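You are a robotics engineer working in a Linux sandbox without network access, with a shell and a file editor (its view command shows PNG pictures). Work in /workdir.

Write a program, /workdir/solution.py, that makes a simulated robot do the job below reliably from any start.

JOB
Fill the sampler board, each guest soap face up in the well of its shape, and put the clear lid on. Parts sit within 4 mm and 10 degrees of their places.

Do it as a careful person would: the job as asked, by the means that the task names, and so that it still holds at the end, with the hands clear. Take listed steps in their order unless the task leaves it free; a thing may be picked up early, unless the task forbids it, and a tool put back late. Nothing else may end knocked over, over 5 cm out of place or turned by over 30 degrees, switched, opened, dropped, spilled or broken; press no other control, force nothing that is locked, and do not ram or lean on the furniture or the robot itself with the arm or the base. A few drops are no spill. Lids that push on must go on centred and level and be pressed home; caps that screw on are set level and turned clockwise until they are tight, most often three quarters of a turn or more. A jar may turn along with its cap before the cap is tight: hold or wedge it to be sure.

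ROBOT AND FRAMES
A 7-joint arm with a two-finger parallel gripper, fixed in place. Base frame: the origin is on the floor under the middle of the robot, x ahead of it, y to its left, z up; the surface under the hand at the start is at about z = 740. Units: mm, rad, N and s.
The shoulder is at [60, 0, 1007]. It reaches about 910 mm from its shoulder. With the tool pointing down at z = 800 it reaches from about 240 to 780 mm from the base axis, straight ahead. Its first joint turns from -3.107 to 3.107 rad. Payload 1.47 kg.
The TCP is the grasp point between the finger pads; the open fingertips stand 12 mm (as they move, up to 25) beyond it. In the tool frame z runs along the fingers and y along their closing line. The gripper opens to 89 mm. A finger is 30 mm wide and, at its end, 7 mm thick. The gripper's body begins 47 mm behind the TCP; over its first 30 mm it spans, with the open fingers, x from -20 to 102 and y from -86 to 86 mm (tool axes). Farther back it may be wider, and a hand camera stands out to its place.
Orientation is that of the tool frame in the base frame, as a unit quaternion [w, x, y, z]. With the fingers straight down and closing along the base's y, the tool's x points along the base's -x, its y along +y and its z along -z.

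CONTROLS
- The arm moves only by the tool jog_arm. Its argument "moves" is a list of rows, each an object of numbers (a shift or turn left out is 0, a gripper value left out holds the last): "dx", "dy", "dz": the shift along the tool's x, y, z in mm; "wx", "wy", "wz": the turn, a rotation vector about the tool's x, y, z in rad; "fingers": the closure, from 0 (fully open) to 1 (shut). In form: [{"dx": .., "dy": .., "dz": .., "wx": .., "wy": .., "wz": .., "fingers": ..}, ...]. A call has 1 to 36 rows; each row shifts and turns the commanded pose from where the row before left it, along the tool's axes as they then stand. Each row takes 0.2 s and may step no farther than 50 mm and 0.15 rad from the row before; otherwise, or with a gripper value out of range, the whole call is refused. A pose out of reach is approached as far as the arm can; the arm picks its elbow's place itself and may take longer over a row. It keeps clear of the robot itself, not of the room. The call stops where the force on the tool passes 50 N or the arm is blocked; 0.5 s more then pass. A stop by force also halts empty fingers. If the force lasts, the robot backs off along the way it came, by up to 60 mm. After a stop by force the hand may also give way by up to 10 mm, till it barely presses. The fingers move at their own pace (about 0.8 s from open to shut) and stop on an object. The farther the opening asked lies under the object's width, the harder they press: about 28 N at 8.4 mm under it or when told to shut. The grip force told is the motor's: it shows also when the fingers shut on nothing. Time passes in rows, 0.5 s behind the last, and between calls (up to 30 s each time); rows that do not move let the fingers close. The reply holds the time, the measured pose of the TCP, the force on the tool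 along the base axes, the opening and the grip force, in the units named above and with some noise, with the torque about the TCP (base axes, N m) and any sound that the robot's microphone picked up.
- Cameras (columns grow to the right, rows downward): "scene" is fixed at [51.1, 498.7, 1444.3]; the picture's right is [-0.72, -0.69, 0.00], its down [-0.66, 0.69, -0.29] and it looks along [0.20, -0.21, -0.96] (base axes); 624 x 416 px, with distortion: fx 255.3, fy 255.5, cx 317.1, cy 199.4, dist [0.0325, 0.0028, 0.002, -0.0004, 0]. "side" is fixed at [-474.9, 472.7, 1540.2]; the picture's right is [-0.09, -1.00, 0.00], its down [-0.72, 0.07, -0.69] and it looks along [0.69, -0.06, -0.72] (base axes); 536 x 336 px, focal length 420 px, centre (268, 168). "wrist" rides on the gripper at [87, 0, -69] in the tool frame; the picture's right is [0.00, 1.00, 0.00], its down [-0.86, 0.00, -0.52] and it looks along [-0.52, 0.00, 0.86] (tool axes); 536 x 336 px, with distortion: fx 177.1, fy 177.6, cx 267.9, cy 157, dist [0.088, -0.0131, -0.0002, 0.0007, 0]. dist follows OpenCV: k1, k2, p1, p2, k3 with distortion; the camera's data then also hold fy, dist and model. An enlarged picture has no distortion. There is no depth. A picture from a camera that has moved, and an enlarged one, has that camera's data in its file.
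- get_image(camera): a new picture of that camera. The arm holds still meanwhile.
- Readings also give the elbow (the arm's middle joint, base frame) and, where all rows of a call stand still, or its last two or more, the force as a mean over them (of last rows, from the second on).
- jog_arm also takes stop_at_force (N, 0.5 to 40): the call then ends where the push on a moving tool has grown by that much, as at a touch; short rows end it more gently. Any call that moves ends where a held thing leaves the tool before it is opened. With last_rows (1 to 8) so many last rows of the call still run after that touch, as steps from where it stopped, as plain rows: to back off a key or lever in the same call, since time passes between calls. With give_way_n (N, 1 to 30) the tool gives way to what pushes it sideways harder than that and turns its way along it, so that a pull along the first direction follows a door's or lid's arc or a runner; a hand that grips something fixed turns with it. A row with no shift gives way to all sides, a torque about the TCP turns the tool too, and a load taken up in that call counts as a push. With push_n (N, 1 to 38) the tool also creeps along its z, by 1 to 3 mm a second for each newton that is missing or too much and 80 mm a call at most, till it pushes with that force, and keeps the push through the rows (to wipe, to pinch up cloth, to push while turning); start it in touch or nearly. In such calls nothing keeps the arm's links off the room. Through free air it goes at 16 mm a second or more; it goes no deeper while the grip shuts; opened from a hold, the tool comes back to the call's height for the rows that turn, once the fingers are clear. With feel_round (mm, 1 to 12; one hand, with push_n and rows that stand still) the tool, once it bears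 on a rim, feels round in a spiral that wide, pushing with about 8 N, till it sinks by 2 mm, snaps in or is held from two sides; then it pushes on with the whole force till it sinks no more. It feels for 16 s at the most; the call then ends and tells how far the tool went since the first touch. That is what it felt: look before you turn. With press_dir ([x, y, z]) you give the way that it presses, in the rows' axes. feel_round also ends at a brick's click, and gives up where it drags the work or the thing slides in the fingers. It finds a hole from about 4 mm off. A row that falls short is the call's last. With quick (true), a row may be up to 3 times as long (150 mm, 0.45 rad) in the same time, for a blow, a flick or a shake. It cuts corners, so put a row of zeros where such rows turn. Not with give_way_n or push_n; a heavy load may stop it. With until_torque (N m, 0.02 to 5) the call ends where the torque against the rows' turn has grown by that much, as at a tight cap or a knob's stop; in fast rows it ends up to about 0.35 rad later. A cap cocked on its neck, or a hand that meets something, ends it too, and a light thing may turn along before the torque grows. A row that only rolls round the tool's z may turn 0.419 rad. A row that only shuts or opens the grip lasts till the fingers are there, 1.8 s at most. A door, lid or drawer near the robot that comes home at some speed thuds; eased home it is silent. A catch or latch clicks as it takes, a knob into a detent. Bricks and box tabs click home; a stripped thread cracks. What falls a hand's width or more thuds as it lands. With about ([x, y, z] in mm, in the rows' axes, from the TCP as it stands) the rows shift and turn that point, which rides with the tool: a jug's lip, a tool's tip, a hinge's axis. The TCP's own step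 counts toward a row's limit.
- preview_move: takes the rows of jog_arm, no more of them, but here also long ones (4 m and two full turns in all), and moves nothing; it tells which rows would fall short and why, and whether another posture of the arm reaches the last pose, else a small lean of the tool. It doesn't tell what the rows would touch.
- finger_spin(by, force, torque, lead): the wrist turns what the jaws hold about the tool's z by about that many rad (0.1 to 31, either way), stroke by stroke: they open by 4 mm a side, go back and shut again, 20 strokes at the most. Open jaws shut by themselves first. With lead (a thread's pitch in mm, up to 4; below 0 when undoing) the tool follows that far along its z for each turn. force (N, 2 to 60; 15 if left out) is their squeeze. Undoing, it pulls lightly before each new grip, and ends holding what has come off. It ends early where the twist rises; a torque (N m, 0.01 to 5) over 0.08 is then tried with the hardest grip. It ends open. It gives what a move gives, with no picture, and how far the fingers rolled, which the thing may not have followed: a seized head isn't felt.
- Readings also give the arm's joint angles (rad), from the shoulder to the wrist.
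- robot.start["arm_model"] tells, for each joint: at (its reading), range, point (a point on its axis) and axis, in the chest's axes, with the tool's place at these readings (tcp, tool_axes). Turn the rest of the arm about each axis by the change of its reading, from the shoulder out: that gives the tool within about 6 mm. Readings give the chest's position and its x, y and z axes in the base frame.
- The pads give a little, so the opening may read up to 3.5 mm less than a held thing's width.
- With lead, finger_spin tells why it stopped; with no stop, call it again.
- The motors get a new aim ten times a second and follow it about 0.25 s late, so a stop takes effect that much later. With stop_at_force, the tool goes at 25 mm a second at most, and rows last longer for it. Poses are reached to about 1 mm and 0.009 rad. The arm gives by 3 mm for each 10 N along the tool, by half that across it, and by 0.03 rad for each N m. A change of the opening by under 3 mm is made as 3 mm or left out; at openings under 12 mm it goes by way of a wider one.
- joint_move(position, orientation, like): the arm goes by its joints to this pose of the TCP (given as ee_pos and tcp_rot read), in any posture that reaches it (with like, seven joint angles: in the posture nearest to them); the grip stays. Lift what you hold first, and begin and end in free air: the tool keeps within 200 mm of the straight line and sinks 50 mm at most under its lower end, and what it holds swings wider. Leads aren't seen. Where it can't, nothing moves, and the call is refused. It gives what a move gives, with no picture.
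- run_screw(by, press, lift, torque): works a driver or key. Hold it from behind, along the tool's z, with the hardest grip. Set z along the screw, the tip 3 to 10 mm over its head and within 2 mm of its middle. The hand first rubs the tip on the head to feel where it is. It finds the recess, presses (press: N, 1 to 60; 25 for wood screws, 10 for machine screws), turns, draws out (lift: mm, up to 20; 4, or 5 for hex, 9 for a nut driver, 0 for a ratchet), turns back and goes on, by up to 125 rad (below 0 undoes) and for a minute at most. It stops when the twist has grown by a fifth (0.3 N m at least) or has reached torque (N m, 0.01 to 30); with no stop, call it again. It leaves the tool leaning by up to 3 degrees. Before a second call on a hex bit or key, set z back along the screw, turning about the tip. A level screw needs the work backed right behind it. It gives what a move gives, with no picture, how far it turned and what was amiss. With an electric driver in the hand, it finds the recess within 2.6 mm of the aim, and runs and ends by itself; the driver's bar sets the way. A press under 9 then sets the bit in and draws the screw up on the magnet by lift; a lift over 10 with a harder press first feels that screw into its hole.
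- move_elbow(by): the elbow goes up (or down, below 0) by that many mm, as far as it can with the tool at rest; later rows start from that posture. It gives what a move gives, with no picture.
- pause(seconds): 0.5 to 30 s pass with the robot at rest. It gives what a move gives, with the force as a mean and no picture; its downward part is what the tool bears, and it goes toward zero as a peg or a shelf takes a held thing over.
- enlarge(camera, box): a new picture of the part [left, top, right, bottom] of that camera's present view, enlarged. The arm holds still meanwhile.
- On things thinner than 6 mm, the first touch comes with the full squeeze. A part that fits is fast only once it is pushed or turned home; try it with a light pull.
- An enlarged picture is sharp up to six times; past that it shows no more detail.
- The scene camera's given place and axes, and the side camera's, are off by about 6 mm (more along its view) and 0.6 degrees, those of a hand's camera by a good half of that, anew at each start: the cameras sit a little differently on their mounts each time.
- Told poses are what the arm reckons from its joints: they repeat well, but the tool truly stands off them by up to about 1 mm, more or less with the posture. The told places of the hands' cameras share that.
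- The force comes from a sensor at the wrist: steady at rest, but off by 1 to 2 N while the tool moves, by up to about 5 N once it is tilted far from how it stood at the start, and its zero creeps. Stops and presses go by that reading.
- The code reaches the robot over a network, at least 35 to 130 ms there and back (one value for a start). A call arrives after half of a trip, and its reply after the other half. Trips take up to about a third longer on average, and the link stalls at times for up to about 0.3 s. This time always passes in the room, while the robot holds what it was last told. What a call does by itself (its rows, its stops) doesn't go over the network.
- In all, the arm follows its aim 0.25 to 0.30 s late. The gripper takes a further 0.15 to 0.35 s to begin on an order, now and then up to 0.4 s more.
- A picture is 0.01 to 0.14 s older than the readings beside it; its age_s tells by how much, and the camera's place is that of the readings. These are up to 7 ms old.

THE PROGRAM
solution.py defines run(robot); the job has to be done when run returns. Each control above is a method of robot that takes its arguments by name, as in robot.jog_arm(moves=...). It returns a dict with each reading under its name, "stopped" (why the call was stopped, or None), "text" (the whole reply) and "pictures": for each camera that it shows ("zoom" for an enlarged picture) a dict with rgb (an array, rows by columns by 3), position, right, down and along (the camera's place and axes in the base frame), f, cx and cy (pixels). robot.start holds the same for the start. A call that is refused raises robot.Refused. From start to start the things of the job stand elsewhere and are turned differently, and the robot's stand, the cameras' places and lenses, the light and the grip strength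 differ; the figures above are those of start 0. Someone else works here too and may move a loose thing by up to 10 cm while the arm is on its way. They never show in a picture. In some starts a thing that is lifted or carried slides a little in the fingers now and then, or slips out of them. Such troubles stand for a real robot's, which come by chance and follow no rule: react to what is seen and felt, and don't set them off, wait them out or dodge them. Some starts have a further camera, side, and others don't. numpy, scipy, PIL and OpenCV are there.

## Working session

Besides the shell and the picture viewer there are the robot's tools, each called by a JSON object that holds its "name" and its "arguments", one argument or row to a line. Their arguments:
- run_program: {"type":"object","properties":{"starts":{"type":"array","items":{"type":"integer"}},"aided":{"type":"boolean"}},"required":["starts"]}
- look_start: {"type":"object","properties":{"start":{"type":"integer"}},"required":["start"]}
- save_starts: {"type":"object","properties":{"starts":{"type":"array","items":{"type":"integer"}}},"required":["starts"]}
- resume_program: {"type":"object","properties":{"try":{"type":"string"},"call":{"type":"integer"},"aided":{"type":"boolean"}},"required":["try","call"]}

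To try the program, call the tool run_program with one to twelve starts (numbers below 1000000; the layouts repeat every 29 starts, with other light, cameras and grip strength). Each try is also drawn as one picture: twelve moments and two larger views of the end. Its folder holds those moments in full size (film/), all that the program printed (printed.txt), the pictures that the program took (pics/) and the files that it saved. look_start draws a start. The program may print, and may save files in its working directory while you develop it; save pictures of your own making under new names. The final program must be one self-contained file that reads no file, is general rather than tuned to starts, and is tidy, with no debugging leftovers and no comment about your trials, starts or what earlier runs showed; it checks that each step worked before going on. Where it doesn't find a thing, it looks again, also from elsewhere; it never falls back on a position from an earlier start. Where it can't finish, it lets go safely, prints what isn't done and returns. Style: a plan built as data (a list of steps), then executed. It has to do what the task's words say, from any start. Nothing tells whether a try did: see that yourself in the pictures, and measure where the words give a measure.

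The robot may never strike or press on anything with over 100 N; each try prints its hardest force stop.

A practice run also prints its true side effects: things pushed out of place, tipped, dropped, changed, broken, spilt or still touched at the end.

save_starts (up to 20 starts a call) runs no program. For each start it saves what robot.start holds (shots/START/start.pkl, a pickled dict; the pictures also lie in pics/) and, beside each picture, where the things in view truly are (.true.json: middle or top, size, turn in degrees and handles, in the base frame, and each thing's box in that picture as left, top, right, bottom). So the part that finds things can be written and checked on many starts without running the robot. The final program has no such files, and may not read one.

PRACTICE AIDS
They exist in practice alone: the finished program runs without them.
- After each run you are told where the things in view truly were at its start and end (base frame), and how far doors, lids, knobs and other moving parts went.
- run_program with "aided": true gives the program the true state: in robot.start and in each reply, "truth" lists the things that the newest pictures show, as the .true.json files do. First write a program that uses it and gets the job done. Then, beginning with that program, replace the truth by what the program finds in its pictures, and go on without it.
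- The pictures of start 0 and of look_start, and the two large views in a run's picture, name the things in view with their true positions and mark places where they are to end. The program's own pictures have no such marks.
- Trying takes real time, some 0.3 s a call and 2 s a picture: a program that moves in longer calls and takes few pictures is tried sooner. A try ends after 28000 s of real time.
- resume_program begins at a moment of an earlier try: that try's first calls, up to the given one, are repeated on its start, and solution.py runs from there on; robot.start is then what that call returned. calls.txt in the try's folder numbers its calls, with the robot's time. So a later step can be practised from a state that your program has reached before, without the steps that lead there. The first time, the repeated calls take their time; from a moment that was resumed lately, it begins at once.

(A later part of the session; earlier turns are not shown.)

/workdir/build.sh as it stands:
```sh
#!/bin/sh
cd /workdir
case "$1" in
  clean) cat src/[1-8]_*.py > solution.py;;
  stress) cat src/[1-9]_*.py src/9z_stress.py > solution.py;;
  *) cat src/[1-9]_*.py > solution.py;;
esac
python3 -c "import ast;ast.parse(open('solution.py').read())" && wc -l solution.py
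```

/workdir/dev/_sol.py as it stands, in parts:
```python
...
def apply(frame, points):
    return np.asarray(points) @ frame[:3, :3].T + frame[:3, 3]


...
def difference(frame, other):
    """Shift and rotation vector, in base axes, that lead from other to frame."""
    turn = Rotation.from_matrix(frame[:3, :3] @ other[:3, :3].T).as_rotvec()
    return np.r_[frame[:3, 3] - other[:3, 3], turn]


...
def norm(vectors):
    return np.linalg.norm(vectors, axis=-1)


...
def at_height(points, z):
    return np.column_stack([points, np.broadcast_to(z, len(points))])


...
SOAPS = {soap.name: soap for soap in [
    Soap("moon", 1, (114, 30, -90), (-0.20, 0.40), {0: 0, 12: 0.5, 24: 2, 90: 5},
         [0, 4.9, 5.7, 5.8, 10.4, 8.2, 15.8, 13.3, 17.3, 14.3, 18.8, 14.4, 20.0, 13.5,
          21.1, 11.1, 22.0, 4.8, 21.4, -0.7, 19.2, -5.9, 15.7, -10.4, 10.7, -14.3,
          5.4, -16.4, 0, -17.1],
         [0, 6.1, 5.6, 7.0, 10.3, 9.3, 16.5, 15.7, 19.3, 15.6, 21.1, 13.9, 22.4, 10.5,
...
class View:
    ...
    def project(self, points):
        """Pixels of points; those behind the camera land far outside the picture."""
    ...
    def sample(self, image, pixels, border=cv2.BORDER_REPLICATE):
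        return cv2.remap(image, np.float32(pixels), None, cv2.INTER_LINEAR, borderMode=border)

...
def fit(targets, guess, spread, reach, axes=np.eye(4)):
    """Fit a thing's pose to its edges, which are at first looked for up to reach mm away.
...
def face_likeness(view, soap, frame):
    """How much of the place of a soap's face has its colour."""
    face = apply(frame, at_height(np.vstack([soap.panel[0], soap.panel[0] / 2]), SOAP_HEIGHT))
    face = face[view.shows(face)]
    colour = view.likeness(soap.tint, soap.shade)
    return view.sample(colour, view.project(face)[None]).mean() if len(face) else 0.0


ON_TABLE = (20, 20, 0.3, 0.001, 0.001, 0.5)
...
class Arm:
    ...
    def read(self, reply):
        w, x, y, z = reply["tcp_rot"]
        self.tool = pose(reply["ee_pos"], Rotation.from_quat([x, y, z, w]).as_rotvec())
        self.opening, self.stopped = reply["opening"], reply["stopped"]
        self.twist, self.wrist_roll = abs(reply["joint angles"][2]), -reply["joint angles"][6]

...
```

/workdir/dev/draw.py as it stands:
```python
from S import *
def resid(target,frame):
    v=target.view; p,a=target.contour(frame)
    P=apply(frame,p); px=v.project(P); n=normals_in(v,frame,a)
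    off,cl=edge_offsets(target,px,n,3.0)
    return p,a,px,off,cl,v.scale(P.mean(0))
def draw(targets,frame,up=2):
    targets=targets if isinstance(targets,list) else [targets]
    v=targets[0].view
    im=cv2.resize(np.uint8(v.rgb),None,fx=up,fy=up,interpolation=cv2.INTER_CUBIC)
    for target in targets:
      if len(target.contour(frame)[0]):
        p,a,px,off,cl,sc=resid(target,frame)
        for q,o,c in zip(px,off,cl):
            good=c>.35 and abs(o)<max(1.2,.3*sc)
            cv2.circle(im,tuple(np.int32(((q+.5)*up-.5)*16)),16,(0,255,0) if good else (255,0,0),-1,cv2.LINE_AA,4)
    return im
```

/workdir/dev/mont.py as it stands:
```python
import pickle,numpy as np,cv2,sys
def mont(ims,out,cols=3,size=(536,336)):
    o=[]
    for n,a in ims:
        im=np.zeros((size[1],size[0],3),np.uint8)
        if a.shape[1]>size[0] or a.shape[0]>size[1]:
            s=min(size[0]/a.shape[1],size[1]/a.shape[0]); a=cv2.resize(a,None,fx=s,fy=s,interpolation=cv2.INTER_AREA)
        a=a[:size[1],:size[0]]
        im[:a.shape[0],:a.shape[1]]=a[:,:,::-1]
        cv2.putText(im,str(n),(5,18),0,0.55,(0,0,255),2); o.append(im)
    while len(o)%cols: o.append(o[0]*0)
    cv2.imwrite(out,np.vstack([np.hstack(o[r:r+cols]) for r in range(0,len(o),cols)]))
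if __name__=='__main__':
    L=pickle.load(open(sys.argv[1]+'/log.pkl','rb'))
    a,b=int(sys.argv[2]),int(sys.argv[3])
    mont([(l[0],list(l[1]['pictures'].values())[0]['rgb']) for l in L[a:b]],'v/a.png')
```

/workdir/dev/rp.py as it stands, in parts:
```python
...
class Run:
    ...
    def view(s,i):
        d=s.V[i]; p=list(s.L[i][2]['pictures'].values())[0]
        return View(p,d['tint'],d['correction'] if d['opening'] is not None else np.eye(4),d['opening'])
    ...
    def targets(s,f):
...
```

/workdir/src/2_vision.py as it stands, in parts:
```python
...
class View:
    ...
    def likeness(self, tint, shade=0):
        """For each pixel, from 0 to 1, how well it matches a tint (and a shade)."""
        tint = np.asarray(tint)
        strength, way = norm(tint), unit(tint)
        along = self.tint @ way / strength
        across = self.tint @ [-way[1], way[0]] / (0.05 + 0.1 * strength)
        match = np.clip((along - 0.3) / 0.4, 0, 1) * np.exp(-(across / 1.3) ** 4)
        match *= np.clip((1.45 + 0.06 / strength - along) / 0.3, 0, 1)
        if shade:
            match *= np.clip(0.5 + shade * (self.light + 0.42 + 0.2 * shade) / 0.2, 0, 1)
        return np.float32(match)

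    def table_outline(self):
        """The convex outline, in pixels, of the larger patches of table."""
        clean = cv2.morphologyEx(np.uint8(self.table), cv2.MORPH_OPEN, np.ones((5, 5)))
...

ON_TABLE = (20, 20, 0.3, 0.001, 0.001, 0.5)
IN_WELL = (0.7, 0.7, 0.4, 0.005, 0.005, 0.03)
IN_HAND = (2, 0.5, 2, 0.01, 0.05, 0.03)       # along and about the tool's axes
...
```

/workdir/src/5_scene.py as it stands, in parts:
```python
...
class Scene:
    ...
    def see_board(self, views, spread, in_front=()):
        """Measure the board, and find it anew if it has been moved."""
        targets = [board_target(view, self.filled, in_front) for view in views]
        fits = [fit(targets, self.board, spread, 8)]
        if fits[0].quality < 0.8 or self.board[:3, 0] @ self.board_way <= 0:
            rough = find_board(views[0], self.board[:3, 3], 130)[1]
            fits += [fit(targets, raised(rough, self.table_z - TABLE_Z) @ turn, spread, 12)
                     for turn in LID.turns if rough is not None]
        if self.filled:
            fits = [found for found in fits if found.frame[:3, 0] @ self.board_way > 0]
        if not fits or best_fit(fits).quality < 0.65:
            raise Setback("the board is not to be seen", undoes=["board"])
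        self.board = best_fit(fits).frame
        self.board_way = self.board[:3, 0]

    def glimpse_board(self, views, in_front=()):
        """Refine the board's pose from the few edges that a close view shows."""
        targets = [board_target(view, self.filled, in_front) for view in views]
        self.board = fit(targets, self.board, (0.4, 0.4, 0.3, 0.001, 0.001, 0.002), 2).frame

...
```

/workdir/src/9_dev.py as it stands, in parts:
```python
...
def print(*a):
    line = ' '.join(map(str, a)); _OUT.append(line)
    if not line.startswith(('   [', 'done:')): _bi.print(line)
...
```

{"name": "run_program", "arguments": {
  "starts": [39,40,41,42,43,44,45,46,47,48],
  "aided": false
}}

```text
start 39: the program ran to its end; ended at 338 s after 220 calls; force stops 0; side effects: none; picture: runs/018_start39/film.png
truly, at the start (base frame, mm): sampler board middle [491.0, 60.0, 750.0], turned -99.0 degrees; heart guest soap middle [310.0, 73.0, 752.0], turned -177.0 degrees; star guest soap middle [453.0, -146.0, 752.0], turned 116.0 degrees; hexagon guest soap middle [687.0, 147.0, 752.0], turned -99.0 degrees; oval guest soap middle [349.0, 181.0, 752.0], turned -115.0 degrees; moon guest soap middle [638.0, -132.0, 752.0], turned 72.0 degrees; clover guest soap middle [380.0, 472.0, 752.0], turned -67.0 degrees; drop guest soap middle [346.0, -42.0, 752.0], turned 84.0 degrees; square guest soap middle [376.0, 315.0, 752.0], turned 127.0 degrees; triangle guest soap middle [473.0, 421.0, 752.0], turned -110.0 degrees; diamond guest soap middle [473.0, 272.0, 752.0], turned 83.0 degrees; clear sampler lid middle [485.0, -356.0, 771.0], turned 102.0 degrees
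truly, at the end (base frame, mm): sampler board middle [491.0, 60.0, 750.0], turned -99.0 degrees; heart guest soap middle [537.0, 168.0, 762.0], turned -98.0 degrees; star guest soap middle [528.0, 111.0, 762.0], turned 117.0 degrees; hexagon guest soap middle [521.0, 55.0, 762.0], turned -99.0 degrees; oval guest soap middle [512.0, -2.0, 762.0], turned -99.0 degrees; moon guest soap middle [504.0, -57.0, 762.0], turned -98.0 degrees; clover guest soap middle [478.0, 176.0, 762.0], turned -99.0 degrees; drop guest soap middle [471.0, 120.0, 762.0], turned -98.0 degrees; square guest soap middle [462.0, 64.0, 762.0], turned 81.0 degrees; triangle guest soap middle [458.0, 7.0, 762.0], turned -99.0 degrees; diamond guest soap middle [444.0, -48.0, 762.0], turned 81.0 degrees; clear sampler lid middle [491.0, 59.0, 780.0], turned 81.0 degrees
calls 220 pics 101 real 273 cpu 24

start 40: the program ran to its end; ended at 323 s after 217 calls; force stops 0; side effects: none; picture: runs/018_start40/film.png
truly, at the start (base frame, mm): sampler board middle [484.0, 577.0, 750.0], turned 171.0 degrees; heart guest soap middle [123.0, 451.0, 752.0], turned -18.0 degrees; star guest soap middle [595.0, 397.0, 752.0], turned -119.0 degrees; hexagon guest soap middle [216.0, 591.0, 752.0], turned 44.0 degrees; oval guest soap middle [3.0, 601.0, 752.0], turned 51.0 degrees; moon guest soap middle [349.0, 411.0, 752.0], turned -121.0 degrees; clover guest soap middle [114.0, 607.0, 752.0], turned -20.0 degrees; drop guest soap middle [229.0, 506.0, 752.0], turned -55.0 degrees; square guest soap middle [40.0, 539.0, 752.0], turned -158.0 degrees; triangle guest soap middle [161.0, 714.0, 752.0], turned 144.0 degrees; diamond guest soap middle [244.0, 725.0, 752.0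], turned -27.0 degrees; clear sampler lid middle [673.0, 187.0, 771.0], turned -89.0 degrees
truly, at the end (base frame, mm): sampler board middle [484.0, 577.0, 750.0], turned 171.0 degrees; heart guest soap middle [592.0, 529.0, 762.0], turned 171.0 degrees; star guest soap middle [537.0, 537.0, 762.0], turned -117.0 degrees; hexagon guest soap middle [479.0, 547.0, 762.0], turned 51.0 degrees; oval guest soap middle [423.0, 557.0, 762.0], turned -9.0 degrees; moon guest soap middle [368.0, 566.0, 762.0], turned 171.0 degrees; clover guest soap middle [602.0, 588.0, 762.0], turned -9.0 degrees; drop guest soap middle [545.0, 598.0, 762.0], turned 171.0 degrees; square guest soap middle [490.0, 607.0, 762.0], turned -99.0 degrees; triangle guest soap middle [432.0, 612.0, 762.0], turned 170.0 degrees; diamond guest soap middle [376.0, 626.0, 762.0], turned -10.0 degrees; clear sampler lid middle [484.0, 578.0, 780.0], turned -9.0 degrees
calls 217 pics 103 real 256 cpu 25

start 41: the program ran to its end; ended at 318 s after 211 calls; force stops 0; side effects: none; picture: runs/018_start41/film.png
truly, at the start (base frame, mm): sampler board middle [488.0, 50.0, 750.0], turned -90.0 degrees; heart guest soap middle [638.0, 458.0, 752.0], turned -5.0 degrees; star guest soap middle [674.0, -11.0, 752.0], turned -117.0 degrees; hexagon guest soap middle [565.0, 327.0, 752.0], turned -107.0 degrees; oval guest soap middle [465.0, 261.0, 752.0], turned -74.0 degrees; moon guest soap middle [375.0, -114.0, 752.0], turned 33.0 degrees; clover guest soap middle [341.0, 145.0, 752.0], turned 87.0 degrees; drop guest soap middle [672.0, -127.0, 752.0], turned 18.0 degrees; square guest soap middle [605.0, 189.0, 752.0], turned -125.0 degrees; triangle guest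 soap middle [524.0, 392.0, 752.0], turned 152.0 degrees; diamond guest soap middle [325.0, 372.0, 752.0], turned -177.0 degrees; clear sampler lid middle [463.0, -356.0, 771.0], turned -111.0 degrees
truly, at the end (base frame, mm): sampler board middle [488.0, 50.0, 750.0], turned -90.0 degrees; heart guest soap middle [518.0, 165.0, 762.0], turned -90.0 degrees; star guest soap middle [520.0, 107.0, 762.0], turned -90.0 degrees; hexagon guest soap middle [518.0, 50.0, 762.0], turned -150.0 degrees; oval guest soap middle [518.0, -7.0, 762.0], turned -90.0 degrees; moon guest soap middle [519.0, -63.0, 762.0], turned -90.0 degrees; clover guest soap middle [458.0, 164.0, 762.0], turned 90.0 degrees; drop guest soap middle [459.0, 107.0, 762.0], turned -89.0 degrees; square guest soap middle [459.0, 50.0, 762.0], turned -180.0 degrees; triangle guest soap middle [457.0, -11.0, 762.0], turned 150.0 degrees; diamond guest soap middle [459.0, -64.0, 762.0], turned 89.0 degrees; clear sampler lid middle [488.0, 50.0, 780.0], turned -90.0 degrees
calls 211 pics 98 real 261 cpu 24

start 42: the program ran to its end; ended at 343 s after 239 calls; force stops 0; side effects: none; picture: runs/018_start42/film.png
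truly, at the start (base frame, mm): sampler board middle [491.0, 19.0, 750.0], turned 4.0 degrees; heart guest soap middle [480.0, 319.0, 752.0], turned 99.0 degrees; star guest soap middle [347.0, -139.0, 752.0], turned -2.0 degrees; hexagon guest soap middle [268.0, -15.0, 752.0], turned 3.0 degrees; oval guest soap middle [454.0, 201.0, 752.0], turned -120.0 degrees; moon guest soap middle [651.0, -111.0, 752.0], turned 64.0 degrees; clover guest soap middle [602.0, 167.0, 752.0], turned -23.0 degrees; drop guest soap middle [252.0, -151.0, 752.0], turned 115.0 degrees; square guest soap middle [402.0, 279.0, 752.0], turned -26.0 degrees; triangle guest soap middle [254.0, 307.0, 752.0], turned -111.0 degrees; diamond guest soap middle [367.0, 453.0, 752.0], turned 8.0 degrees; clear sampler lid middle [413.0, -356.0, 771.0], turned -175.0 degrees
truly, at the end (base frame, mm): sampler board middle [491.0, 19.0, 750.0], turned 4.0 degrees; heart guest soap middle [376.0, 41.0, 762.0], turned 3.0 degrees; star guest soap middle [433.0, 47.0, 762.0], turned 4.0 degrees; hexagon guest soap middle [490.0, 49.0, 762.0], turned 64.0 degrees; oval guest soap middle [547.0, 54.0, 762.0], turned 4.0 degrees; moon guest soap middle [602.0, 57.0, 762.0], turned 3.0 degrees; clover guest soap middle [380.0, -18.0, 762.0], turned -86.0 degrees; drop guest soap middle [436.0, -13.0, 762.0], turned 4.0 degrees; square guest soap middle [494.0, -10.0, 762.0], turned -86.0 degrees; triangle guest soap middle [555.0, -9.0, 762.0], turned -117.0 degrees; diamond guest soap middle [607.0, -3.0, 762.0], turned 5.0 degrees; clear sampler lid middle [492.0, 19.0, 780.0], turned -176.0 degrees
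seat the drop soap: the drop is not where it was
put the lid on: the lid slipped out of the fingers
calls 239 pics 111 real 285 cpu 26

start 43: the program ran to its end; ended at 336 s after 228 calls; force stops 0; side effects: none; picture: runs/018_start43/film.png
truly, at the start (base frame, mm): sampler board middle [546.0, 107.0, 750.0], turned -9.0 degrees; heart guest soap middle [481.0, 380.0, 752.0], turned 163.0 degrees; star guest soap middle [437.0, -38.0, 752.0], turned 2.0 degrees; hexagon guest soap middle [281.0, 382.0, 752.0], turned 20.0 degrees; oval guest soap middle [341.0, 469.0, 752.0], turned -36.0 degrees; moon guest soap middle [279.0, 75.0, 752.0], turned -49.0 degrees; clover guest soap middle [296.0, 159.0, 752.0], turned 83.0 degrees; drop guest soap middle [556.0, -69.0, 752.0], turned -13.0 degrees; square guest soap middle [410.0, 334.0, 752.0], turned 11.0 degrees; triangle guest soap middle [546.0, 450.0, 752.0], turned 148.0 degrees; diamond guest soap middle [415.0, 250.0, 752.0], turned -152.0 degrees; clear sampler lid middle [478.0, -327.0, 771.0], turned 118.0 degrees
truly, at the end (base frame, mm): sampler board middle [546.0, 107.0, 750.0], turned -9.0 degrees; heart guest soap middle [439.0, 154.0, 762.0], turned -9.0 degrees; star guest soap middle [495.0, 146.0, 762.0], turned -9.0 degrees; hexagon guest soap middle [552.0, 136.0, 762.0], turned -9.0 degrees; oval guest soap middle [607.0, 128.0, 762.0], turned -9.0 degrees; moon guest soap middle [663.0, 119.0, 762.0], turned -9.0 degrees; clover guest soap middle [429.0, 94.0, 762.0], turned 81.0 degrees; drop guest soap middle [486.0, 86.0, 762.0], turned -8.0 degrees; square guest soap middle [542.0, 76.0, 762.0], turned -9.0 degrees; triangle guest soap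 middle [594.0, 66.0, 762.0], turned 111.0 degrees; diamond guest soap middle [655.0, 59.0, 762.0], turned 171.0 degrees; clear sampler lid middle [547.0, 107.0, 780.0], turned 171.0 degrees
seat the diamond soap: the diamond is not seated
calls 228 pics 105 real 284 cpu 25

start 44: the program ran to its end; ended at 336 s after 221 calls; force stops 0; side effects: none; picture: runs/018_start44/film.png
truly, at the start (base frame, mm): sampler board middle [412.0, 43.0, 750.0], turned -89.0 degrees; heart guest soap middle [526.0, 281.0, 752.0], turned 46.0 degrees; star guest soap middle [540.0, 16.0, 752.0], turned 147.0 degrees; hexagon guest soap middle [608.0, -4.0, 752.0], turned 74.0 degrees; oval guest soap middle [579.0, 192.0, 752.0], turned 149.0 degrees; moon guest soap middle [256.0, -122.0, 752.0], turned 57.0 degrees; clover guest soap middle [440.0, 361.0, 752.0], turned 58.0 degrees; drop guest soap middle [509.0, -177.0, 752.0], turned 171.0 degrees; square guest soap middle [473.0, 476.0, 752.0], turned -62.0 degrees; triangle guest soap middle [327.0, 351.0, 752.0], turned 172.0 degrees; diamond guest soap middle [674.0, 263.0, 752.0], turned 131.0 degrees; clear sampler lid middle [439.0, -386.0, 771.0], turned 6.0 degrees
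truly, at the end (base frame, mm): sampler board middle [412.0, 43.0, 750.0], turned -89.0 degrees; heart guest soap middle [441.0, 157.0, 762.0], turned -90.0 degrees; star guest soap middle [440.0, 99.0, 762.0], turned 127.0 degrees; hexagon guest soap middle [443.0, 43.0, 762.0], turned 91.0 degrees; oval guest soap middle [444.0, -14.0, 762.0], turned 91.0 degrees; moon guest soap middle [444.0, -70.0, 762.0], turned -89.0 degrees; clover guest soap middle [381.0, 157.0, 762.0], turned 91.0 degrees; drop guest soap middle [382.0, 99.0, 762.0], turned -89.0 degrees; square guest soap middle [383.0, 42.0, 762.0], turned -89.0 degrees; triangle guest soap middle [381.0, -19.0, 762.0], turned 151.0 degrees; diamond guest soap middle [384.0, -72.0, 762.0], turned 90.0 degrees; clear sampler lid middle [412.0, 43.0, 780.0], turned 91.0 degrees
calls 221 pics 102 real 278 cpu 24

start 45: the program ran to its end; ended at 394 s after 258 calls; force stops 0; side effects: none; picture: runs/018_start45/film.png
truly, at the start (base frame, mm): sampler board middle [628.0, -7.0, 750.0], turned 18.0 degrees; heart guest soap middle [755.0, 241.0, 752.0], turned -74.0 degrees; star guest soap middle [372.0, 17.0, 752.0], turned 130.0 degrees; hexagon guest soap middle [318.0, 255.0, 752.0], turned -15.0 degrees; oval guest soap middle [457.0, 208.0, 752.0], turned 148.0 degrees; moon guest soap middle [505.0, -172.0, 752.0], turned -42.0 degrees; clover guest soap middle [377.0, 113.0, 752.0], turned -104.0 degrees; drop guest soap middle [372.0, -162.0, 752.0], turned 135.0 degrees; square guest soap middle [475.0, 523.0, 752.0], turned 60.0 degrees; triangle guest soap middle [383.0, 283.0, 752.0], turned -159.0 degrees; diamond guest soap middle [504.0, 360.0, 752.0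], turned -35.0 degrees; clear sampler lid middle [530.0, -336.0, 771.0], turned 8.0 degrees
truly, at the end (base frame, mm): sampler board middle [627.0, -7.0, 750.0], turned 18.0 degrees; heart guest soap middle [510.0, -15.0, 762.0], turned 18.0 degrees; star guest soap middle [562.0, 4.0, 762.0], turned 90.0 degrees; hexagon guest soap middle [618.0, 22.0, 762.0], turned -42.0 degrees; oval guest soap middle [672.0, 39.0, 762.0], turned 19.0 degrees; moon guest soap middle [725.0, 57.0, 762.0], turned 18.0 degrees; clover guest soap middle [528.0, -71.0, 762.0], turned -162.0 degrees; drop guest soap middle [582.0, -52.0, 762.0], turned 19.0 degrees; square guest soap middle [637.0, -35.0, 762.0], turned 19.0 degrees; triangle guest soap middle [688.0, -21.0, 762.0], turned 138.0 degrees; diamond guest soap middle [745.0, 0.0, 762.0], turned -161.0 degrees; clear sampler lid middle [627.0, -7.0, 780.0], turned 18.0 degrees
check the wells: not seated: moon
calls 258 pics 122 real 339 cpu 42

start 46: the program ran to its end; ended at 337 s after 227 calls; force stops 0; side effects: none; picture: runs/018_start46/film.png
truly, at the start (base frame, mm): sampler board middle [530.0, 157.0, 750.0], turned -89.0 degrees; heart guest soap middle [391.0, 450.0, 752.0], turned -32.0 degrees; star guest soap middle [700.0, 45.0, 752.0], turned -19.0 degrees; hexagon guest soap middle [388.0, 253.0, 752.0], turned 76.0 degrees; oval guest soap middle [646.0, 289.0, 752.0], turned 29.0 degrees; moon guest soap middle [376.0, 74.0, 752.0], turned -167.0 degrees; clover guest soap middle [407.0, 530.0, 752.0], turned -48.0 degrees; drop guest soap middle [396.0, -10.0, 752.0], turned 54.0 degrees; square guest soap middle [511.0, 391.0, 752.0], turned -130.0 degrees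; triangle guest soap middle [602.0, 623.0, 752.0], turned -16.0 degrees; diamond guest soap middle [655.0, 169.0, 752.0], turned -54.0 degrees; clear sampler lid middle [634.0, -213.0, 771.0], turned -164.0 degrees
truly, at the end (base frame, mm): sampler board middle [530.0, 157.0, 750.0], turned -89.0 degrees; heart guest soap middle [559.0, 272.0, 762.0], turned -89.0 degrees; star guest soap middle [560.0, 216.0, 762.0], turned -18.0 degrees; hexagon guest soap middle [561.0, 158.0, 762.0], turned 30.0 degrees; oval guest soap middle [562.0, 100.0, 762.0], turned 91.0 degrees; moon guest soap middle [562.0, 45.0, 762.0], turned -90.0 degrees; clover guest soap middle [500.0, 271.0, 762.0], turned -89.0 degrees; drop guest soap middle [500.0, 214.0, 762.0], turned -89.0 degrees; square guest soap middle [501.0, 157.0, 762.0], turned -179.0 degrees; triangle guest soap middle [499.0, 104.0, 762.0], turned 30.0 degrees; diamond guest soap middle [502.0, 43.0, 762.0], turned -91.0 degrees; clear sampler lid middle [530.0, 158.0, 780.0], turned -89.0 degrees
seat the drop soap: the drop is not where it was
calls 227 pics 108 real 280 cpu 28

start 47: the program ran to its end; ended at 341 s after 229 calls; force stops 0; side effects: none; picture: runs/018_start47/film.png
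truly, at the start (base frame, mm): sampler board middle [620.0, 132.0, 750.0], turned 38.0 degrees; heart guest soap middle [334.0, 306.0, 752.0], turned 107.0 degrees; star guest soap middle [558.0, -59.0, 752.0], turned -176.0 degrees; hexagon guest soap middle [407.0, 303.0, 752.0], turned -144.0 degrees; oval guest soap middle [516.0, 341.0, 752.0], turned 50.0 degrees; moon guest soap middle [393.0, 15.0, 752.0], turned 26.0 degrees; clover guest soap middle [344.0, 507.0, 752.0], turned -88.0 degrees; drop guest soap middle [357.0, 112.0, 752.0], turned 171.0 degrees; square guest soap middle [585.0, 576.0, 752.0], turned 78.0 degrees; triangle guest soap middle [596.0, 427.0, 752.0], turned -62.0 degrees; diamond guest soap middle [499.0, 594.0, 752.0], turned -132.0 degrees; clear sampler lid middle [405.0, -270.0, 771.0], turned -73.0 degrees
truly, at the end (base frame, mm): sampler board middle [619.0, 132.0, 750.0], turned 38.0 degrees; heart guest soap middle [512.0, 86.0, 762.0], turned 37.0 degrees; star guest soap middle [556.0, 120.0, 762.0], turned -178.0 degrees; hexagon guest soap middle [601.0, 156.0, 762.0], turned 158.0 degrees; oval guest soap middle [646.0, 191.0, 762.0], turned 38.0 degrees; moon guest soap middle [690.0, 225.0, 762.0], turned 38.0 degrees; clover guest soap middle [549.0, 38.0, 762.0], turned -142.0 degrees; drop guest soap middle [593.0, 74.0, 762.0], turned 38.0 degrees; square guest soap middle [638.0, 108.0, 762.0], turned -52.0 degrees; triangle guest soap middle [688.0, 145.0, 762.0], turned -82.0 degrees; diamond guest soap middle [729.0, 179.0, 762.0], turned -141.0 degrees; clear sampler lid middle [619.0, 132.0, 780.0], turned -142.0 degrees
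calls 229 pics 106 real 287 cpu 27

start 48: the program ran to its end; ended at 352 s after 233 calls; force stops 0; side effects: none; picture: runs/018_start48/film.png
truly, at the start (base frame, mm): sampler board middle [245.0, 523.0, 750.0], turned -44.0 degrees; heart guest soap middle [158.0, 710.0, 752.0], turned -128.0 degrees; star guest soap middle [381.0, 618.0, 752.0], turned -95.0 degrees; hexagon guest soap middle [83.0, 480.0, 752.0], turned -135.0 degrees; oval guest soap middle [51.0, 797.0, 752.0], turned -126.0 degrees; moon guest soap middle [291.0, 203.0, 752.0], turned 45.0 degrees; clover guest soap middle [123.0, 334.0, 752.0], turned -150.0 degrees; drop guest soap middle [424.0, 344.0, 752.0], turned 4.0 degrees; square guest soap middle [290.0, 725.0, 752.0], turned -101.0 degrees; triangle guest soap middle [163.0, 399.0, 752.0], turned -22.0 degrees; diamond guest soap middle [229.0, 770.0, 752.0], turned -103.0 degrees; clear sampler lid middle [532.0, 235.0, 771.0], turned 42.0 degrees
truly, at the end (base frame, mm): sampler board middle [244.0, 523.0, 750.0], turned -44.0 degrees; heart guest soap middle [184.0, 624.0, 762.0], turned -44.0 degrees; star guest soap middle [226.0, 584.0, 762.0], turned -116.0 degrees; hexagon guest soap middle [265.0, 545.0, 762.0], turned -164.0 degrees; oval guest soap middle [306.0, 505.0, 762.0], turned 129.0 degrees; moon guest soap middle [347.0, 466.0, 762.0], turned -44.0 degrees; clover guest soap middle [142.0, 582.0, 762.0], turned -134.0 degrees; drop guest soap middle [183.0, 542.0, 762.0], turned -44.0 degrees; square guest soap middle [223.0, 502.0, 762.0], turned -44.0 degrees; triangle guest soap middle [268.0, 466.0, 762.0], turned -44.0 degrees; diamond guest soap middle [306.0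, 422.0, 762.0], turned -44.0 degrees; clear sampler lid middle [244.0, 524.0, 780.0], turned 136.0 degrees
seat the moon soap: the moon is not where it was
seat the clover soap: the clover slipped out of the fingers
calls 233 pics 109 real 293 cpu 33
```

```bash
cd /workdir && f() { sed 's/array//g; s/  */ /g' | cut -c1-175; }; echo == 43; awk '/done: seat the clover/{f=1} /done: seat the diamond/{f=0} f' runs/018_start43/dev.txt | f; echo == 45; awk '/done: seat the oval/{f=1} /done: check the wells/{f=0} f' runs/018_start45/dev.txt | f | head -50; echo == 48; awk '/done: seat the drop/{f=1} /done: check the wells/{f=0} f' runs/018_start48/dev.txt | f
```

```text
== 43
done: seat the clover soap
 [127] fit_standing_soap diamond q 0.98 n 173 face 0.96 [-1.68 -1.44 0.03] 
 [127] panel_evidence 15.6 
 [127] best_move cost 1.2 direct 
 [129] fit_soap_again q 0.99 n 173 [-0.24 -0.1 -0.03 -0.11 -0.02 0.58] 
 [132] fit_soap_again q 0.82 n 148 [ -1.02 0.11 -0.21 -0.01 0.02 -13.17] 
 [132] pick ('diamond', ([414.15, 249.51, 740.67]), 'tilt 0.00 width 28.9 opening 28.9 roll 0.94 twist 0.14', ([ 0.24, -0.6 , -0.37, -0.35, 0.19, 14.87])) 
 [134] fit_held_soap q 0.86 n 148 [-0.28 0.08 0.16 -2.24 -0.77 -2.55] 
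 [135] fit see_board q 1.00 n 601 [-0.02 -0.15 -0.2 0.04 -0.21 0.6 ]
 [135] misfit 0.62 [-0.52 -0.01 58.82 -2.07 -3.1 4.08]
 [137] fit_held_soap q 0.89 n 148 [ 0.05 -0.05 0.06 -0.99 1.02 2.44] 
 [137] fit glimpse_board q 0.78 n 34 [ 0.07 0.14 -0.16 0.06 0.15 0.57]
 [137] misfit 0.15 [-0.08 0.08 14.8 -1.58 -4.8 1.49]
 [141] fit shows_seated q 1.00 n 111 [ 0.54 -0.55 0.23 -0.85 1.46 -0.65]
seat the diamond soap: the diamond is not seated
 [146] fit glimpse_board q 0.68 n 139 [-0.09 -0.19 0.28 -0.19 -0.3 -0.35]
 [146] fit shows_seated q 1.00 n 85 [ 0.85 -0.32 -0.01 0.16 0.93 -1.02]
 [146] panel_evidence 15.6 
 [147] fit shows_seated q 1.00 n 85 [ 0.85 -0.34 -0.01 0.06 0.91 -1.05]
== 45
done: seat the oval soap
 [193] fit see_board q 0.99 n 118 [-0.2 0.08 -0.03 -0. -0.01 2.07]
 [194] fit see_board q 1.00 n 144 [ 0.01 0.09 -0. -0.01 -0.01 -2.12]
 [194] fit shows_seated q 0.63 n 99 [ 0.36 -0.29 -0.04 0.19 0.23 -0.34]
 [194] fit shows_seated q 0.94 n 93 [ 0.08 -0.2 -0.06 0.21 0.04 -2.69]
 [194] fit shows_seated q 0.78 n 81 [ 0.2 -0.13 -0.02 -0. 0.16 -3.72]
 [194] fit shows_seated q 1.00 n 89 [-0.1 -0.65 -0.15 0.16 -0.85 -3.3 ]
 [194] fit shows_seated q 0.94 n 96 [ 0.43 -0.22 -0.08 0.07 0.09 2.1 ]
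 [194] fit shows_seated q 1.00 n 102 [-0.14 -0.26 -0.04 0.13 -0.41 -0.89]
 [194] fit shows_seated q 0.90 n 108 [ 0.08 -0.09 0.04 0.8 -0.37 -2.63]
 [194] fit shows_seated q 0.77 n 95 [0.27 0.14 0.02 0.01 0.18 2.19]
 [194] fit shows_seated q 0.93 n 91 [-0.14 0.42 0.04 -0.54 -0.17 6.56]
 [194] fit shows_seated q 0.81 n 100 [-0.12 -0.88 -0.26 0.58 -0.22 -6.85]
 [196] fit see_board q 0.98 n 133 [ 4.63 1.63 0.01 0.01 -0.04 -0.48]
 [197] fit shows_seated q 0.26 n 112 [ 0.42 -0.35 -0.06 -0.2 0.91 -5.71]
check the wells: not seated: moon
 [202] fit glimpse_board q 0.32 n 103 [ 0.01 -0.02 -0.01 -0. 0.01 -0.03]
 [202] fit shows_seated q 0.25 n 112 [ 0.46 -0.27 -0.04 -0.07 0.93 -1.05]
 [202] fit_standing_soap moon q 0.38 n 195 face 0.99 [ 4.64 -0.02 0.1 ] 
 [202] colour_area 1120 
 [208] panel_evidence 22.1 
 [208] panel_evidence 22.1 
 [208] panel_evidence 22.7 
 [208] panel_evidence 0.0 
 [208] panel_evidence 0.0 
 [208] panel_evidence 0.0 
 [208] fit_fallen_soap moon q 0.68 n 486 [728.05 58.18 750.68] yaw -72 tilt 1 (13.5 s)
 [208] best_move cost 3.8 direct 
 [210] fit_soap_again q 0.69 n 195 [ 0.16 0.06 0.01 -0.13 0.27 3.45] 
 [213] fit_soap_again q 0.67 n 195 [ -0.16 -0.75 0.33 -0.11 0.32 -16.37] 
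 [213] pick ('moon', ([728.05, 58.18, 750.68]), 'tilt 0.02 width 44.0 opening 44.1 roll 0.09 twist 0.34', ([-1.72, -0.28, 1.66, 5.37, -4. , 17.82])) 
 [215] fit_held_soap q 0.94 n 195 [ 0.21 0.09 0.26 1.94 12.04 -1.66] 
 [216] fit see_board q 1.00 n 248 [-5.25 -1.49 -0.01 0.04 -0.04 2.7 ]
 [216] misfit 5.96 [ 5.74 1.48 57.99 6.8 -8.42 1.37]
 [218] fit_held_soap q 0.95 n 195 [ 0.36 -0. -0.28 -4.38 -0.02 -2.65] 
 [218] fit glimpse_board q 0.50 n 20 [-0.07 -0.1 0.04 0.05 -0.05 -0.14]
 [218] misfit 0.31 [ 0.22 -0.01 14.37 -0.06 -1.11 4.6 ]
 [222] fit shows_seated q 1.00 n 115 [-0.33 -0.3 -0.04 -0.32 0.46 -2.14]
done: seat the moon soap
 [224] fit see_board q 1.00 n 221 [-0.27 -0.19 -0.01 0.03 -0.07 -0.78]
 [225] fit see_board q 1.00 n 235 [ 0.01 -0.04 0.09 0.05 -0.07 0.11]
 [225] fit shows_seated q 1.00 n 74 [-0.12 -0.16 -0.03 0.15 -0.05 -3.04]
 [225] fit shows_seated q 0.80 n 91 [-0.12 -0.16 0.02 0.05 -0.3 -2.08]
 [225] fit shows_seated q 0.98 n 82 [ 0.46 0.4 -0.09 -0.51 0.43 -3.43]
 [225] fit shows_seated q 0.63 n 112 [ 0.14 -0.57 -0.03 0.41 0.62 1.45]
 [225] fit shows_seated q 0.94 n 115 [ 0.27 -0.27 -0.15 0.23 -0.3 3.14]
 [225] fit shows_seated q 0.77 n 100 [-0.21 -0.05 0.08 0.24 -0.08 0.63]
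 [225] fit shows_seated q 1.00 n 121 [-0.25 -1.17 -0.03 1.24 -0.3 5.88]
 [225] fit shows_seated q 0.99 n 119 [ 0.01 0.15 0.03 -0. -0.47 2.4 ]
 [225] fit shows_seated q 0.99 n 96 [-0.52 0.26 0.08 0.03 -0.9 3.81]
== 48
done: seat the drop soap
 [186] fit_standing_soap oval q 0.91 n 181 face 1.00 [ 0.04 -2.29 -0.23] 
 [186] panel_evidence 29.4 
 [186] best_move cost 12.3 direct (2.4 s)
 [188] fit_soap_again q 1.00 n 145 [-0.5 0.49 -0.07 -0.09 0.1 12.97] 
 [191] fit_soap_again q 0.92 n 143 [ -0.63 0.79 -0.11 -0.08 0.15 -74.16] 
 [191] pick ('oval', ([ 51.57, 796.08, 739.91]), 'tilt 0.45 width 31.8 opening 30.9 roll 0.45 twist 0.60', ([ 0.81, 0.13, 1.45, -35.08, -2.74, 69.21])) 
 [193] fit_held_soap q 0.93 n 135 [ 0.01 -0.22 -0. 9.03 -1.08 14.37] 
 [194] fit see_board q 1.00 n 109 [ 0.2 0.29 -0.02 0.08 -0.02 0.59]
 [194] misfit 0.61 [ 0.31 -0.17 59.31 15.83 3.3 -10.94]
 [196] fit_held_soap q 0.96 n 136 [ 0.04 -0.08 -0.02 3.58 0.54 4.01] 
 [196] fit glimpse_board q 0.00 n 0 [0. 0. 0. 0. 0. 0.]
 [196] misfit 0.18 [ 0.04 -0.1 14.72 1.77 0.88 3.3 ]
 [200] fit shows_seated q 1.00 n 102 [ -0.16 0.1 -0.24 0.21 -0.32 -108.51]
done: seat the oval soap
 [202] fit see_board q 1.00 n 116 [ 0.23 -0.05 -0.06 -0.03 -0.04 -0.93]
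 [203] fit see_board q 1.00 n 137 [-0.09 -0.18 -0.07 -0.03 -0.06 -0.21]
 [203] fit shows_seated q 1.00 n 77 [ 0.44 -0.19 -0.03 0.18 0.42 -8.18]
 [203] fit shows_seated q 0.98 n 90 [-0.17 -0.03 0.02 -0. -0.38 1.88]
 [203] fit shows_seated q 0.97 n 80 [-0.23 0.74 -0.06 -0.77 -0.79 0.37]
 [203] fit shows_seated q 0.72 n 81 [ 0.21 -0.32 -0.13 0.6 -0.06 0.48]
 [203] fit shows_seated q 0.88 n 115 [-0.11 0.03 -0.06 -0.15 -0.56 2.59]
 [203] fit shows_seated q 0.80 n 100 [ 0.01 0.29 0.02 -0.23 -0.45 -1.94]
 [203] fit shows_seated q 1.00 n 83 [ 0.79 -0.43 -0.04 0.74 0.74 4.42]
 [203] fit shows_seated q 0.93 n 117 [-0.71 -0.07 0.16 0.51 -0.81 -2.06]
 [203] fit shows_seated q 0.95 n 102 [-0.12 0.07 0.03 -0.07 -0.21 0.27]
 [203] fit shows_seated q 0.95 n 75 [ -0.17 -0.09 -0.05 0.05 -0.12 -40.51]
```

```bash
cd /workdir/dev && python3 rp.py 18.45 194:see_board 196m:see_board 197 202p && cp ../v/a.png ../v/b.png && python3 rp.py 18.43 141 146:shows_seated 147
```

```text
(no output)
```

View /workdir/v/b.png

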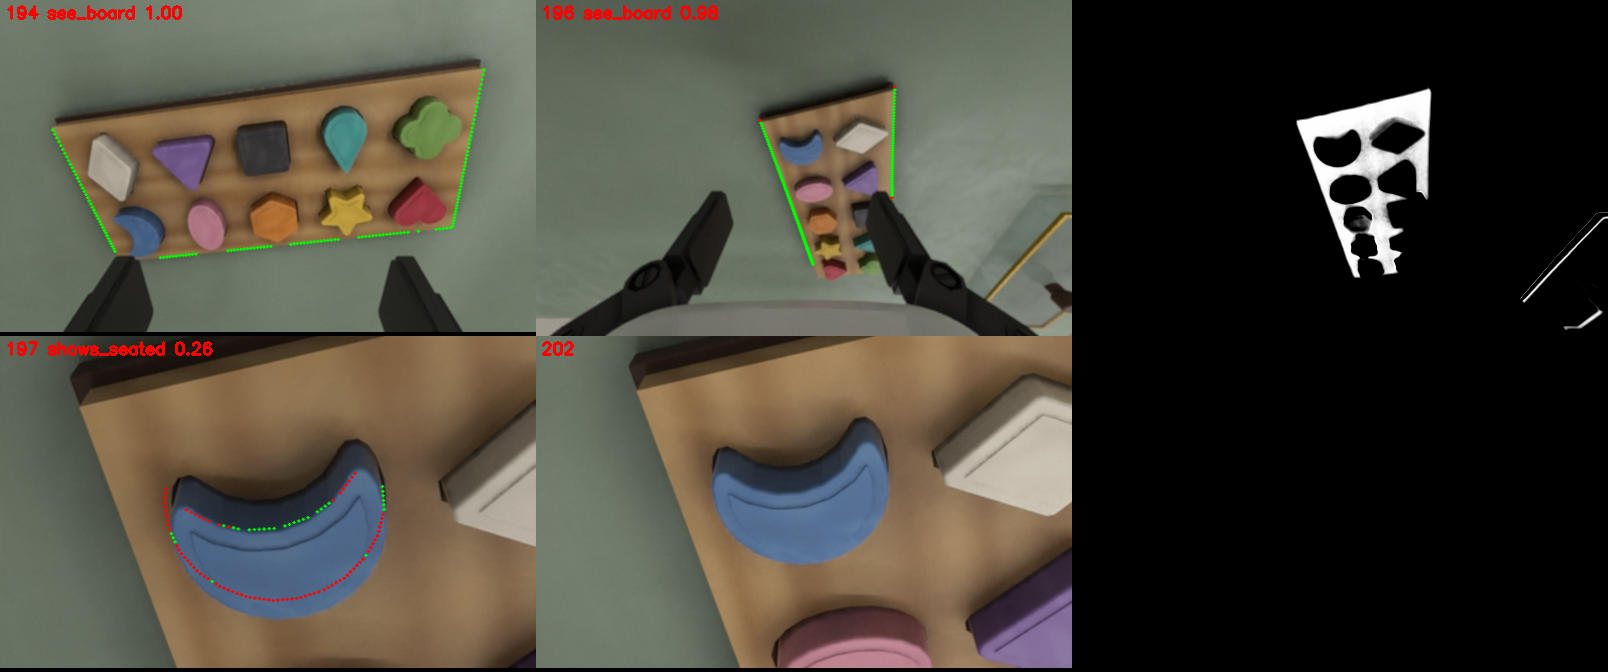

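View /workdir/v/a.png

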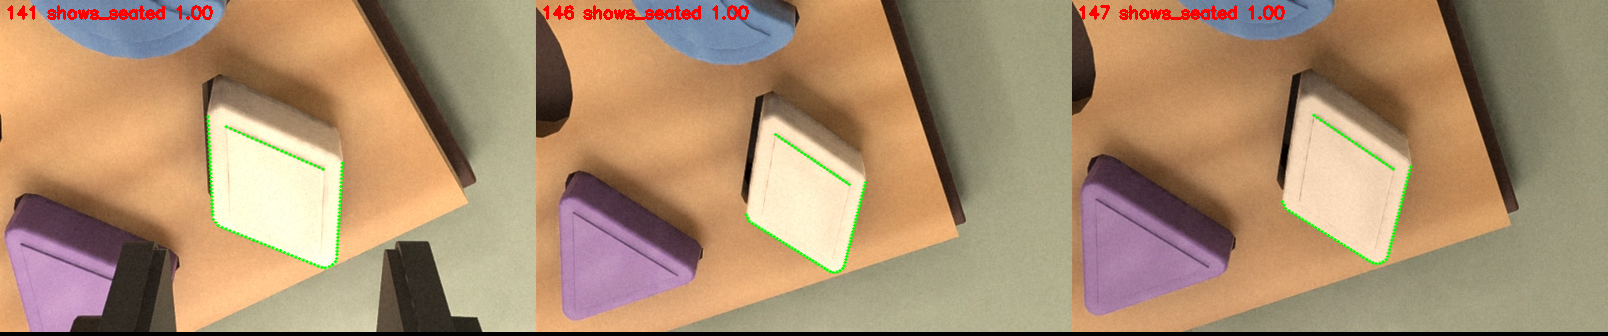

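```bash
cd /workdir/dev && cat > t18.py <<'E'
from rp import *
import collections
np.set_printoptions(precision=2,suppress=True,linewidth=200)
runs=[d.split('/')[-1] for d in sorted(glob.glob('/workdir/runs/01[4-9]_*')+glob.glob('/workdir/runs/02*_*'))]
if len(sys.argv)>1: runs=[r for r in runs if any(r.startswith(a) for a in sys.argv[1:])]
low=[]; n=0
for r in runs:
    try: R=Run('%d.%s'%(int(r[:3]),r.split('start')[1]))
    except Exception as e: continue
    views={}; bright=0
    for f in R.fits:
        if f['who']=='shows_seated' and f['quality']>0.75:
            d=f['desc'][0]; s=SOAPS[d[2][0]]
            if d[1] not in views: views={d[1]:R.view(d[1])}
            v=views[d[1]]
            fl=face_likeness(v,s,f['frame']); n+=1
            px=v.project(apply(f['frame'],at_height(s.panel[0]/2,24.0)))
            rgb=v.sample(v.rgb,px[None])[0].mean(0); t=v.sample(v.tint,px[None])[0].mean(0)
            if fl<0.75 or rgb.max()>248: low.append((round(float(fl),2),r,f['call'],s.name,rgb.round(),t,round(float(v.sample(v.light,px[None]).mean()),2)))
for l in sorted(low,key=lambda l:l[0])[:45]: print(*l)
print(n,len(low))
E
timeout 550 python3 t18.py
```

```text
0.19 018_start43 141 diamond [254. 254. 221.] [-0.01  0.06] 0.39
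0.54 018_start43 204 diamond [254. 240. 204.] [0.05 0.04] 0.41
0.59 018_start43 146 diamond [254. 239. 204.] [0.05 0.05] 0.43
0.62 018_start46 197 diamond [255. 252. 228.] [0.04 0.09] 0.47
0.9 015_start19 469 diamond [255. 255. 247.] [0.12 0.09] 0.46
0.91 017_start35 197 diamond [254. 254. 242.] [0.1  0.08] 0.4
0.93 018_start44 196 diamond [254. 254. 248.] [0.11 0.08] 0.5
0.95 017_start35 197 hexagon [253. 180. 110.] [ 0.44 -0.34] 0.03
0.98 018_start39 196 diamond [254. 254. 241.] [0.1  0.07] 0.48
0.99 015_start19 469 hexagon [249. 169.  96.] [ 0.5  -0.42] 0.02
0.99 017_start36 201 star [250. 219. 114.] [ 0.25 -0.55] 0.13
0.99 018_start43 201 oval [254. 174. 174.] [0.36 0.2 ] 0.33
1.0 015_start11 177 diamond [221. 243. 250.] [0.13 0.05] 0.49
1.0 015_start11 234 diamond [225. 247. 252.] [0.13 0.05] 0.44
1.0 015_start19 469 star [251. 219.  94.] [ 0.26 -0.68] 0.1
1.0 015_start19 469 oval [255. 190. 210.] [0.41 0.22] 0.31
1.0 017_start33 207 diamond [249. 240. 208.] [0.13 0.06] 0.44
1.0 017_start35 197 star [254. 228. 100.] [ 0.21 -0.67] 0.08
1.0 017_start35 197 oval [254. 196. 210.] [0.36 0.2 ] 0.27
1.0 018_start41 190 diamond [253. 254. 254.] [0.16 0.08] 0.5
1.0 018_start43 204 star [254. 202.  91.] [ 0.21 -0.57] 0.1
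1.0 018_start43 204 hexagon [248. 147.  73.] [ 0.5  -0.46] -0.08
1.0 018_start43 204 oval [250. 156. 157.] [0.45 0.21] 0.18
1.0 018_start46 197 star [249. 199.  82.] [ 0.25 -0.66] 0.06
1.0 018_start46 197 oval [254. 180. 185.] [0.37 0.21] 0.29
773 25
```

```bash
cd /workdir/dev && cat > t19.py <<'E'
from rp import *
np.set_printoptions(precision=2,suppress=True,linewidth=200)
runs=[d.split('/')[-1] for d in sorted(glob.glob('/workdir/runs/01[678]_*'))]
S=(0.7,0.7,0.3,0.001,0.001,0.01); D=[]
for r in runs:
    R=Run('%d.%s'%(int(r[:3]),r.split('start')[1]))
    for f in R.fits:
        if f['who']=='see_board' and tuple(f['spread'])==ON_TABLE and f['reach']==8:
            g=fit(R.targets(f),f['guess'],S,8); d=difference(g.frame,f['frame']); D.append(norm(d[:2]))
            if norm(d[:2])>0.25 and max(g.quality,f['quality'])>0.75: print(r,f['call'],'old q %.2f'%f['quality'],difference(f['frame'],f['guess'])[:2],'new q %.2f'%g.quality,difference(g.frame,f['guess'])[:2],g.count)
print(len(D),np.percentile(D,[50,90,97]))
E
timeout 550 python3 t19.py
```

```text
016_start25 317 old q 0.93 [-6.08  0.91] new q 0.68 [-3.09  0.62] 225
016_start3 327 old q 0.96 [ 25.49 -17.  ] new q 0.02 [ 0.44 -0.18] 245
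018_start45 196 old q 0.98 [4.63 1.63] new q 0.99 [-0.02  0.08] 128
018_start45 216 old q 1.00 [-5.25 -1.49] new q 0.93 [-4.36 -1.28] 249
366 [0.01 0.06 4.87]
```

```bash
cd /workdir && python3 - <<'E'
def sub(f, *pairs):
    s=open('src/'+f).read()
    for a,b in pairs:
        assert s.count(a)==1,(f,a,s.count(a))
        s=s.replace(a,b)
    open('src/'+f,'w').write(s)
sub('2_vision.py',
("""            match *= np.clip(0.5 + shade * (self.light + 0.42 + 0.2 * shade) / 0.2, 0, 1)
""","""            match *= np.clip(0.5 + shade * (self.light + 0.42 + 0.2 * shade) / 0.2, 0, 1)
        if shade > 0:
            overexposed = (self.rgb.max(2) > 250) & (self.rgb.mean(2) > 225)
            match = np.maximum(match, overexposed)
"""),
("""ON_TABLE = (20, 20, 0.3, 0.001, 0.001, 0.5)
""","""UNMOVED = (0.4, 0.4, 0.3, 0.001, 0.001, 0.002)
ON_TABLE = (20, 20, 0.3, 0.001, 0.001, 0.5)
"""))
sub('5_scene.py',
('''        """Measure the board, and find it anew if it has been moved."""
''','''        """Measure the board, and find it anew if it has been moved.

        A full board shows few edges, so it counts as moved only if that fits them better.
        """
'''),
("""        fits = [fit(targets, self.board, spread, 8)]
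""","""        fits = [fit(targets, self.board, spread, 8)]
        if self.filled and norm(fits[0].frame[:3, 3] - self.board[:3, 3]) > 1.5:
            unmoved = fit(targets, self.board, UNMOVED, 2)
            if unmoved.quality > fits[0].quality - 0.02:
                fits = [unmoved]
"""),
("fit(targets, self.board, (0.4, 0.4, 0.3, 0.001, 0.001, 0.002), 2).frame","fit(targets, self.board, UNMOVED, 2).frame"))
E
./build.sh; cd dev; timeout 500 python3 t_survey.py > /tmp/survey_new.txt 2>&1; grep -c . /tmp/survey_new.txt; grep "\[" /tmp/survey_new.txt; timeout 100 python3 t18.py 018_start43 018_start46 | head -5
```

```text
1873 solution.py
58
4 3 sampler:10/0 clear:9/0 triangle[31] 29 2.8
4 2 sampler:10/0 clear:18/0 triangle[31] 29 2.0
7 3 sampler:12/-1 clear:9/1 square[230   7] 23 2.6
7 2 sampler:5/-1 clear:4/-1 square[230  12] 23 2.0
25 2 sampler:5/1 clear:4/0 oval[32] 21 2.1
28 2 sampler:1/-2 clear:7/0 oval[] 20 2.1
0.88 018_start43 141 diamond [254. 254. 221.] [-0.01  0.06] 0.39
0.95 018_start46 197 diamond [255. 252. 228.] [0.04 0.09] 0.47
0.98 018_start43 146 diamond [254. 239. 204.] [0.05 0.05] 0.43
0.98 018_start43 204 diamond [254. 240. 204.] [0.05 0.04] 0.41
0.99 018_start43 201 oval [254. 174. 174.] [0.36 0.2 ] 0.33
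```

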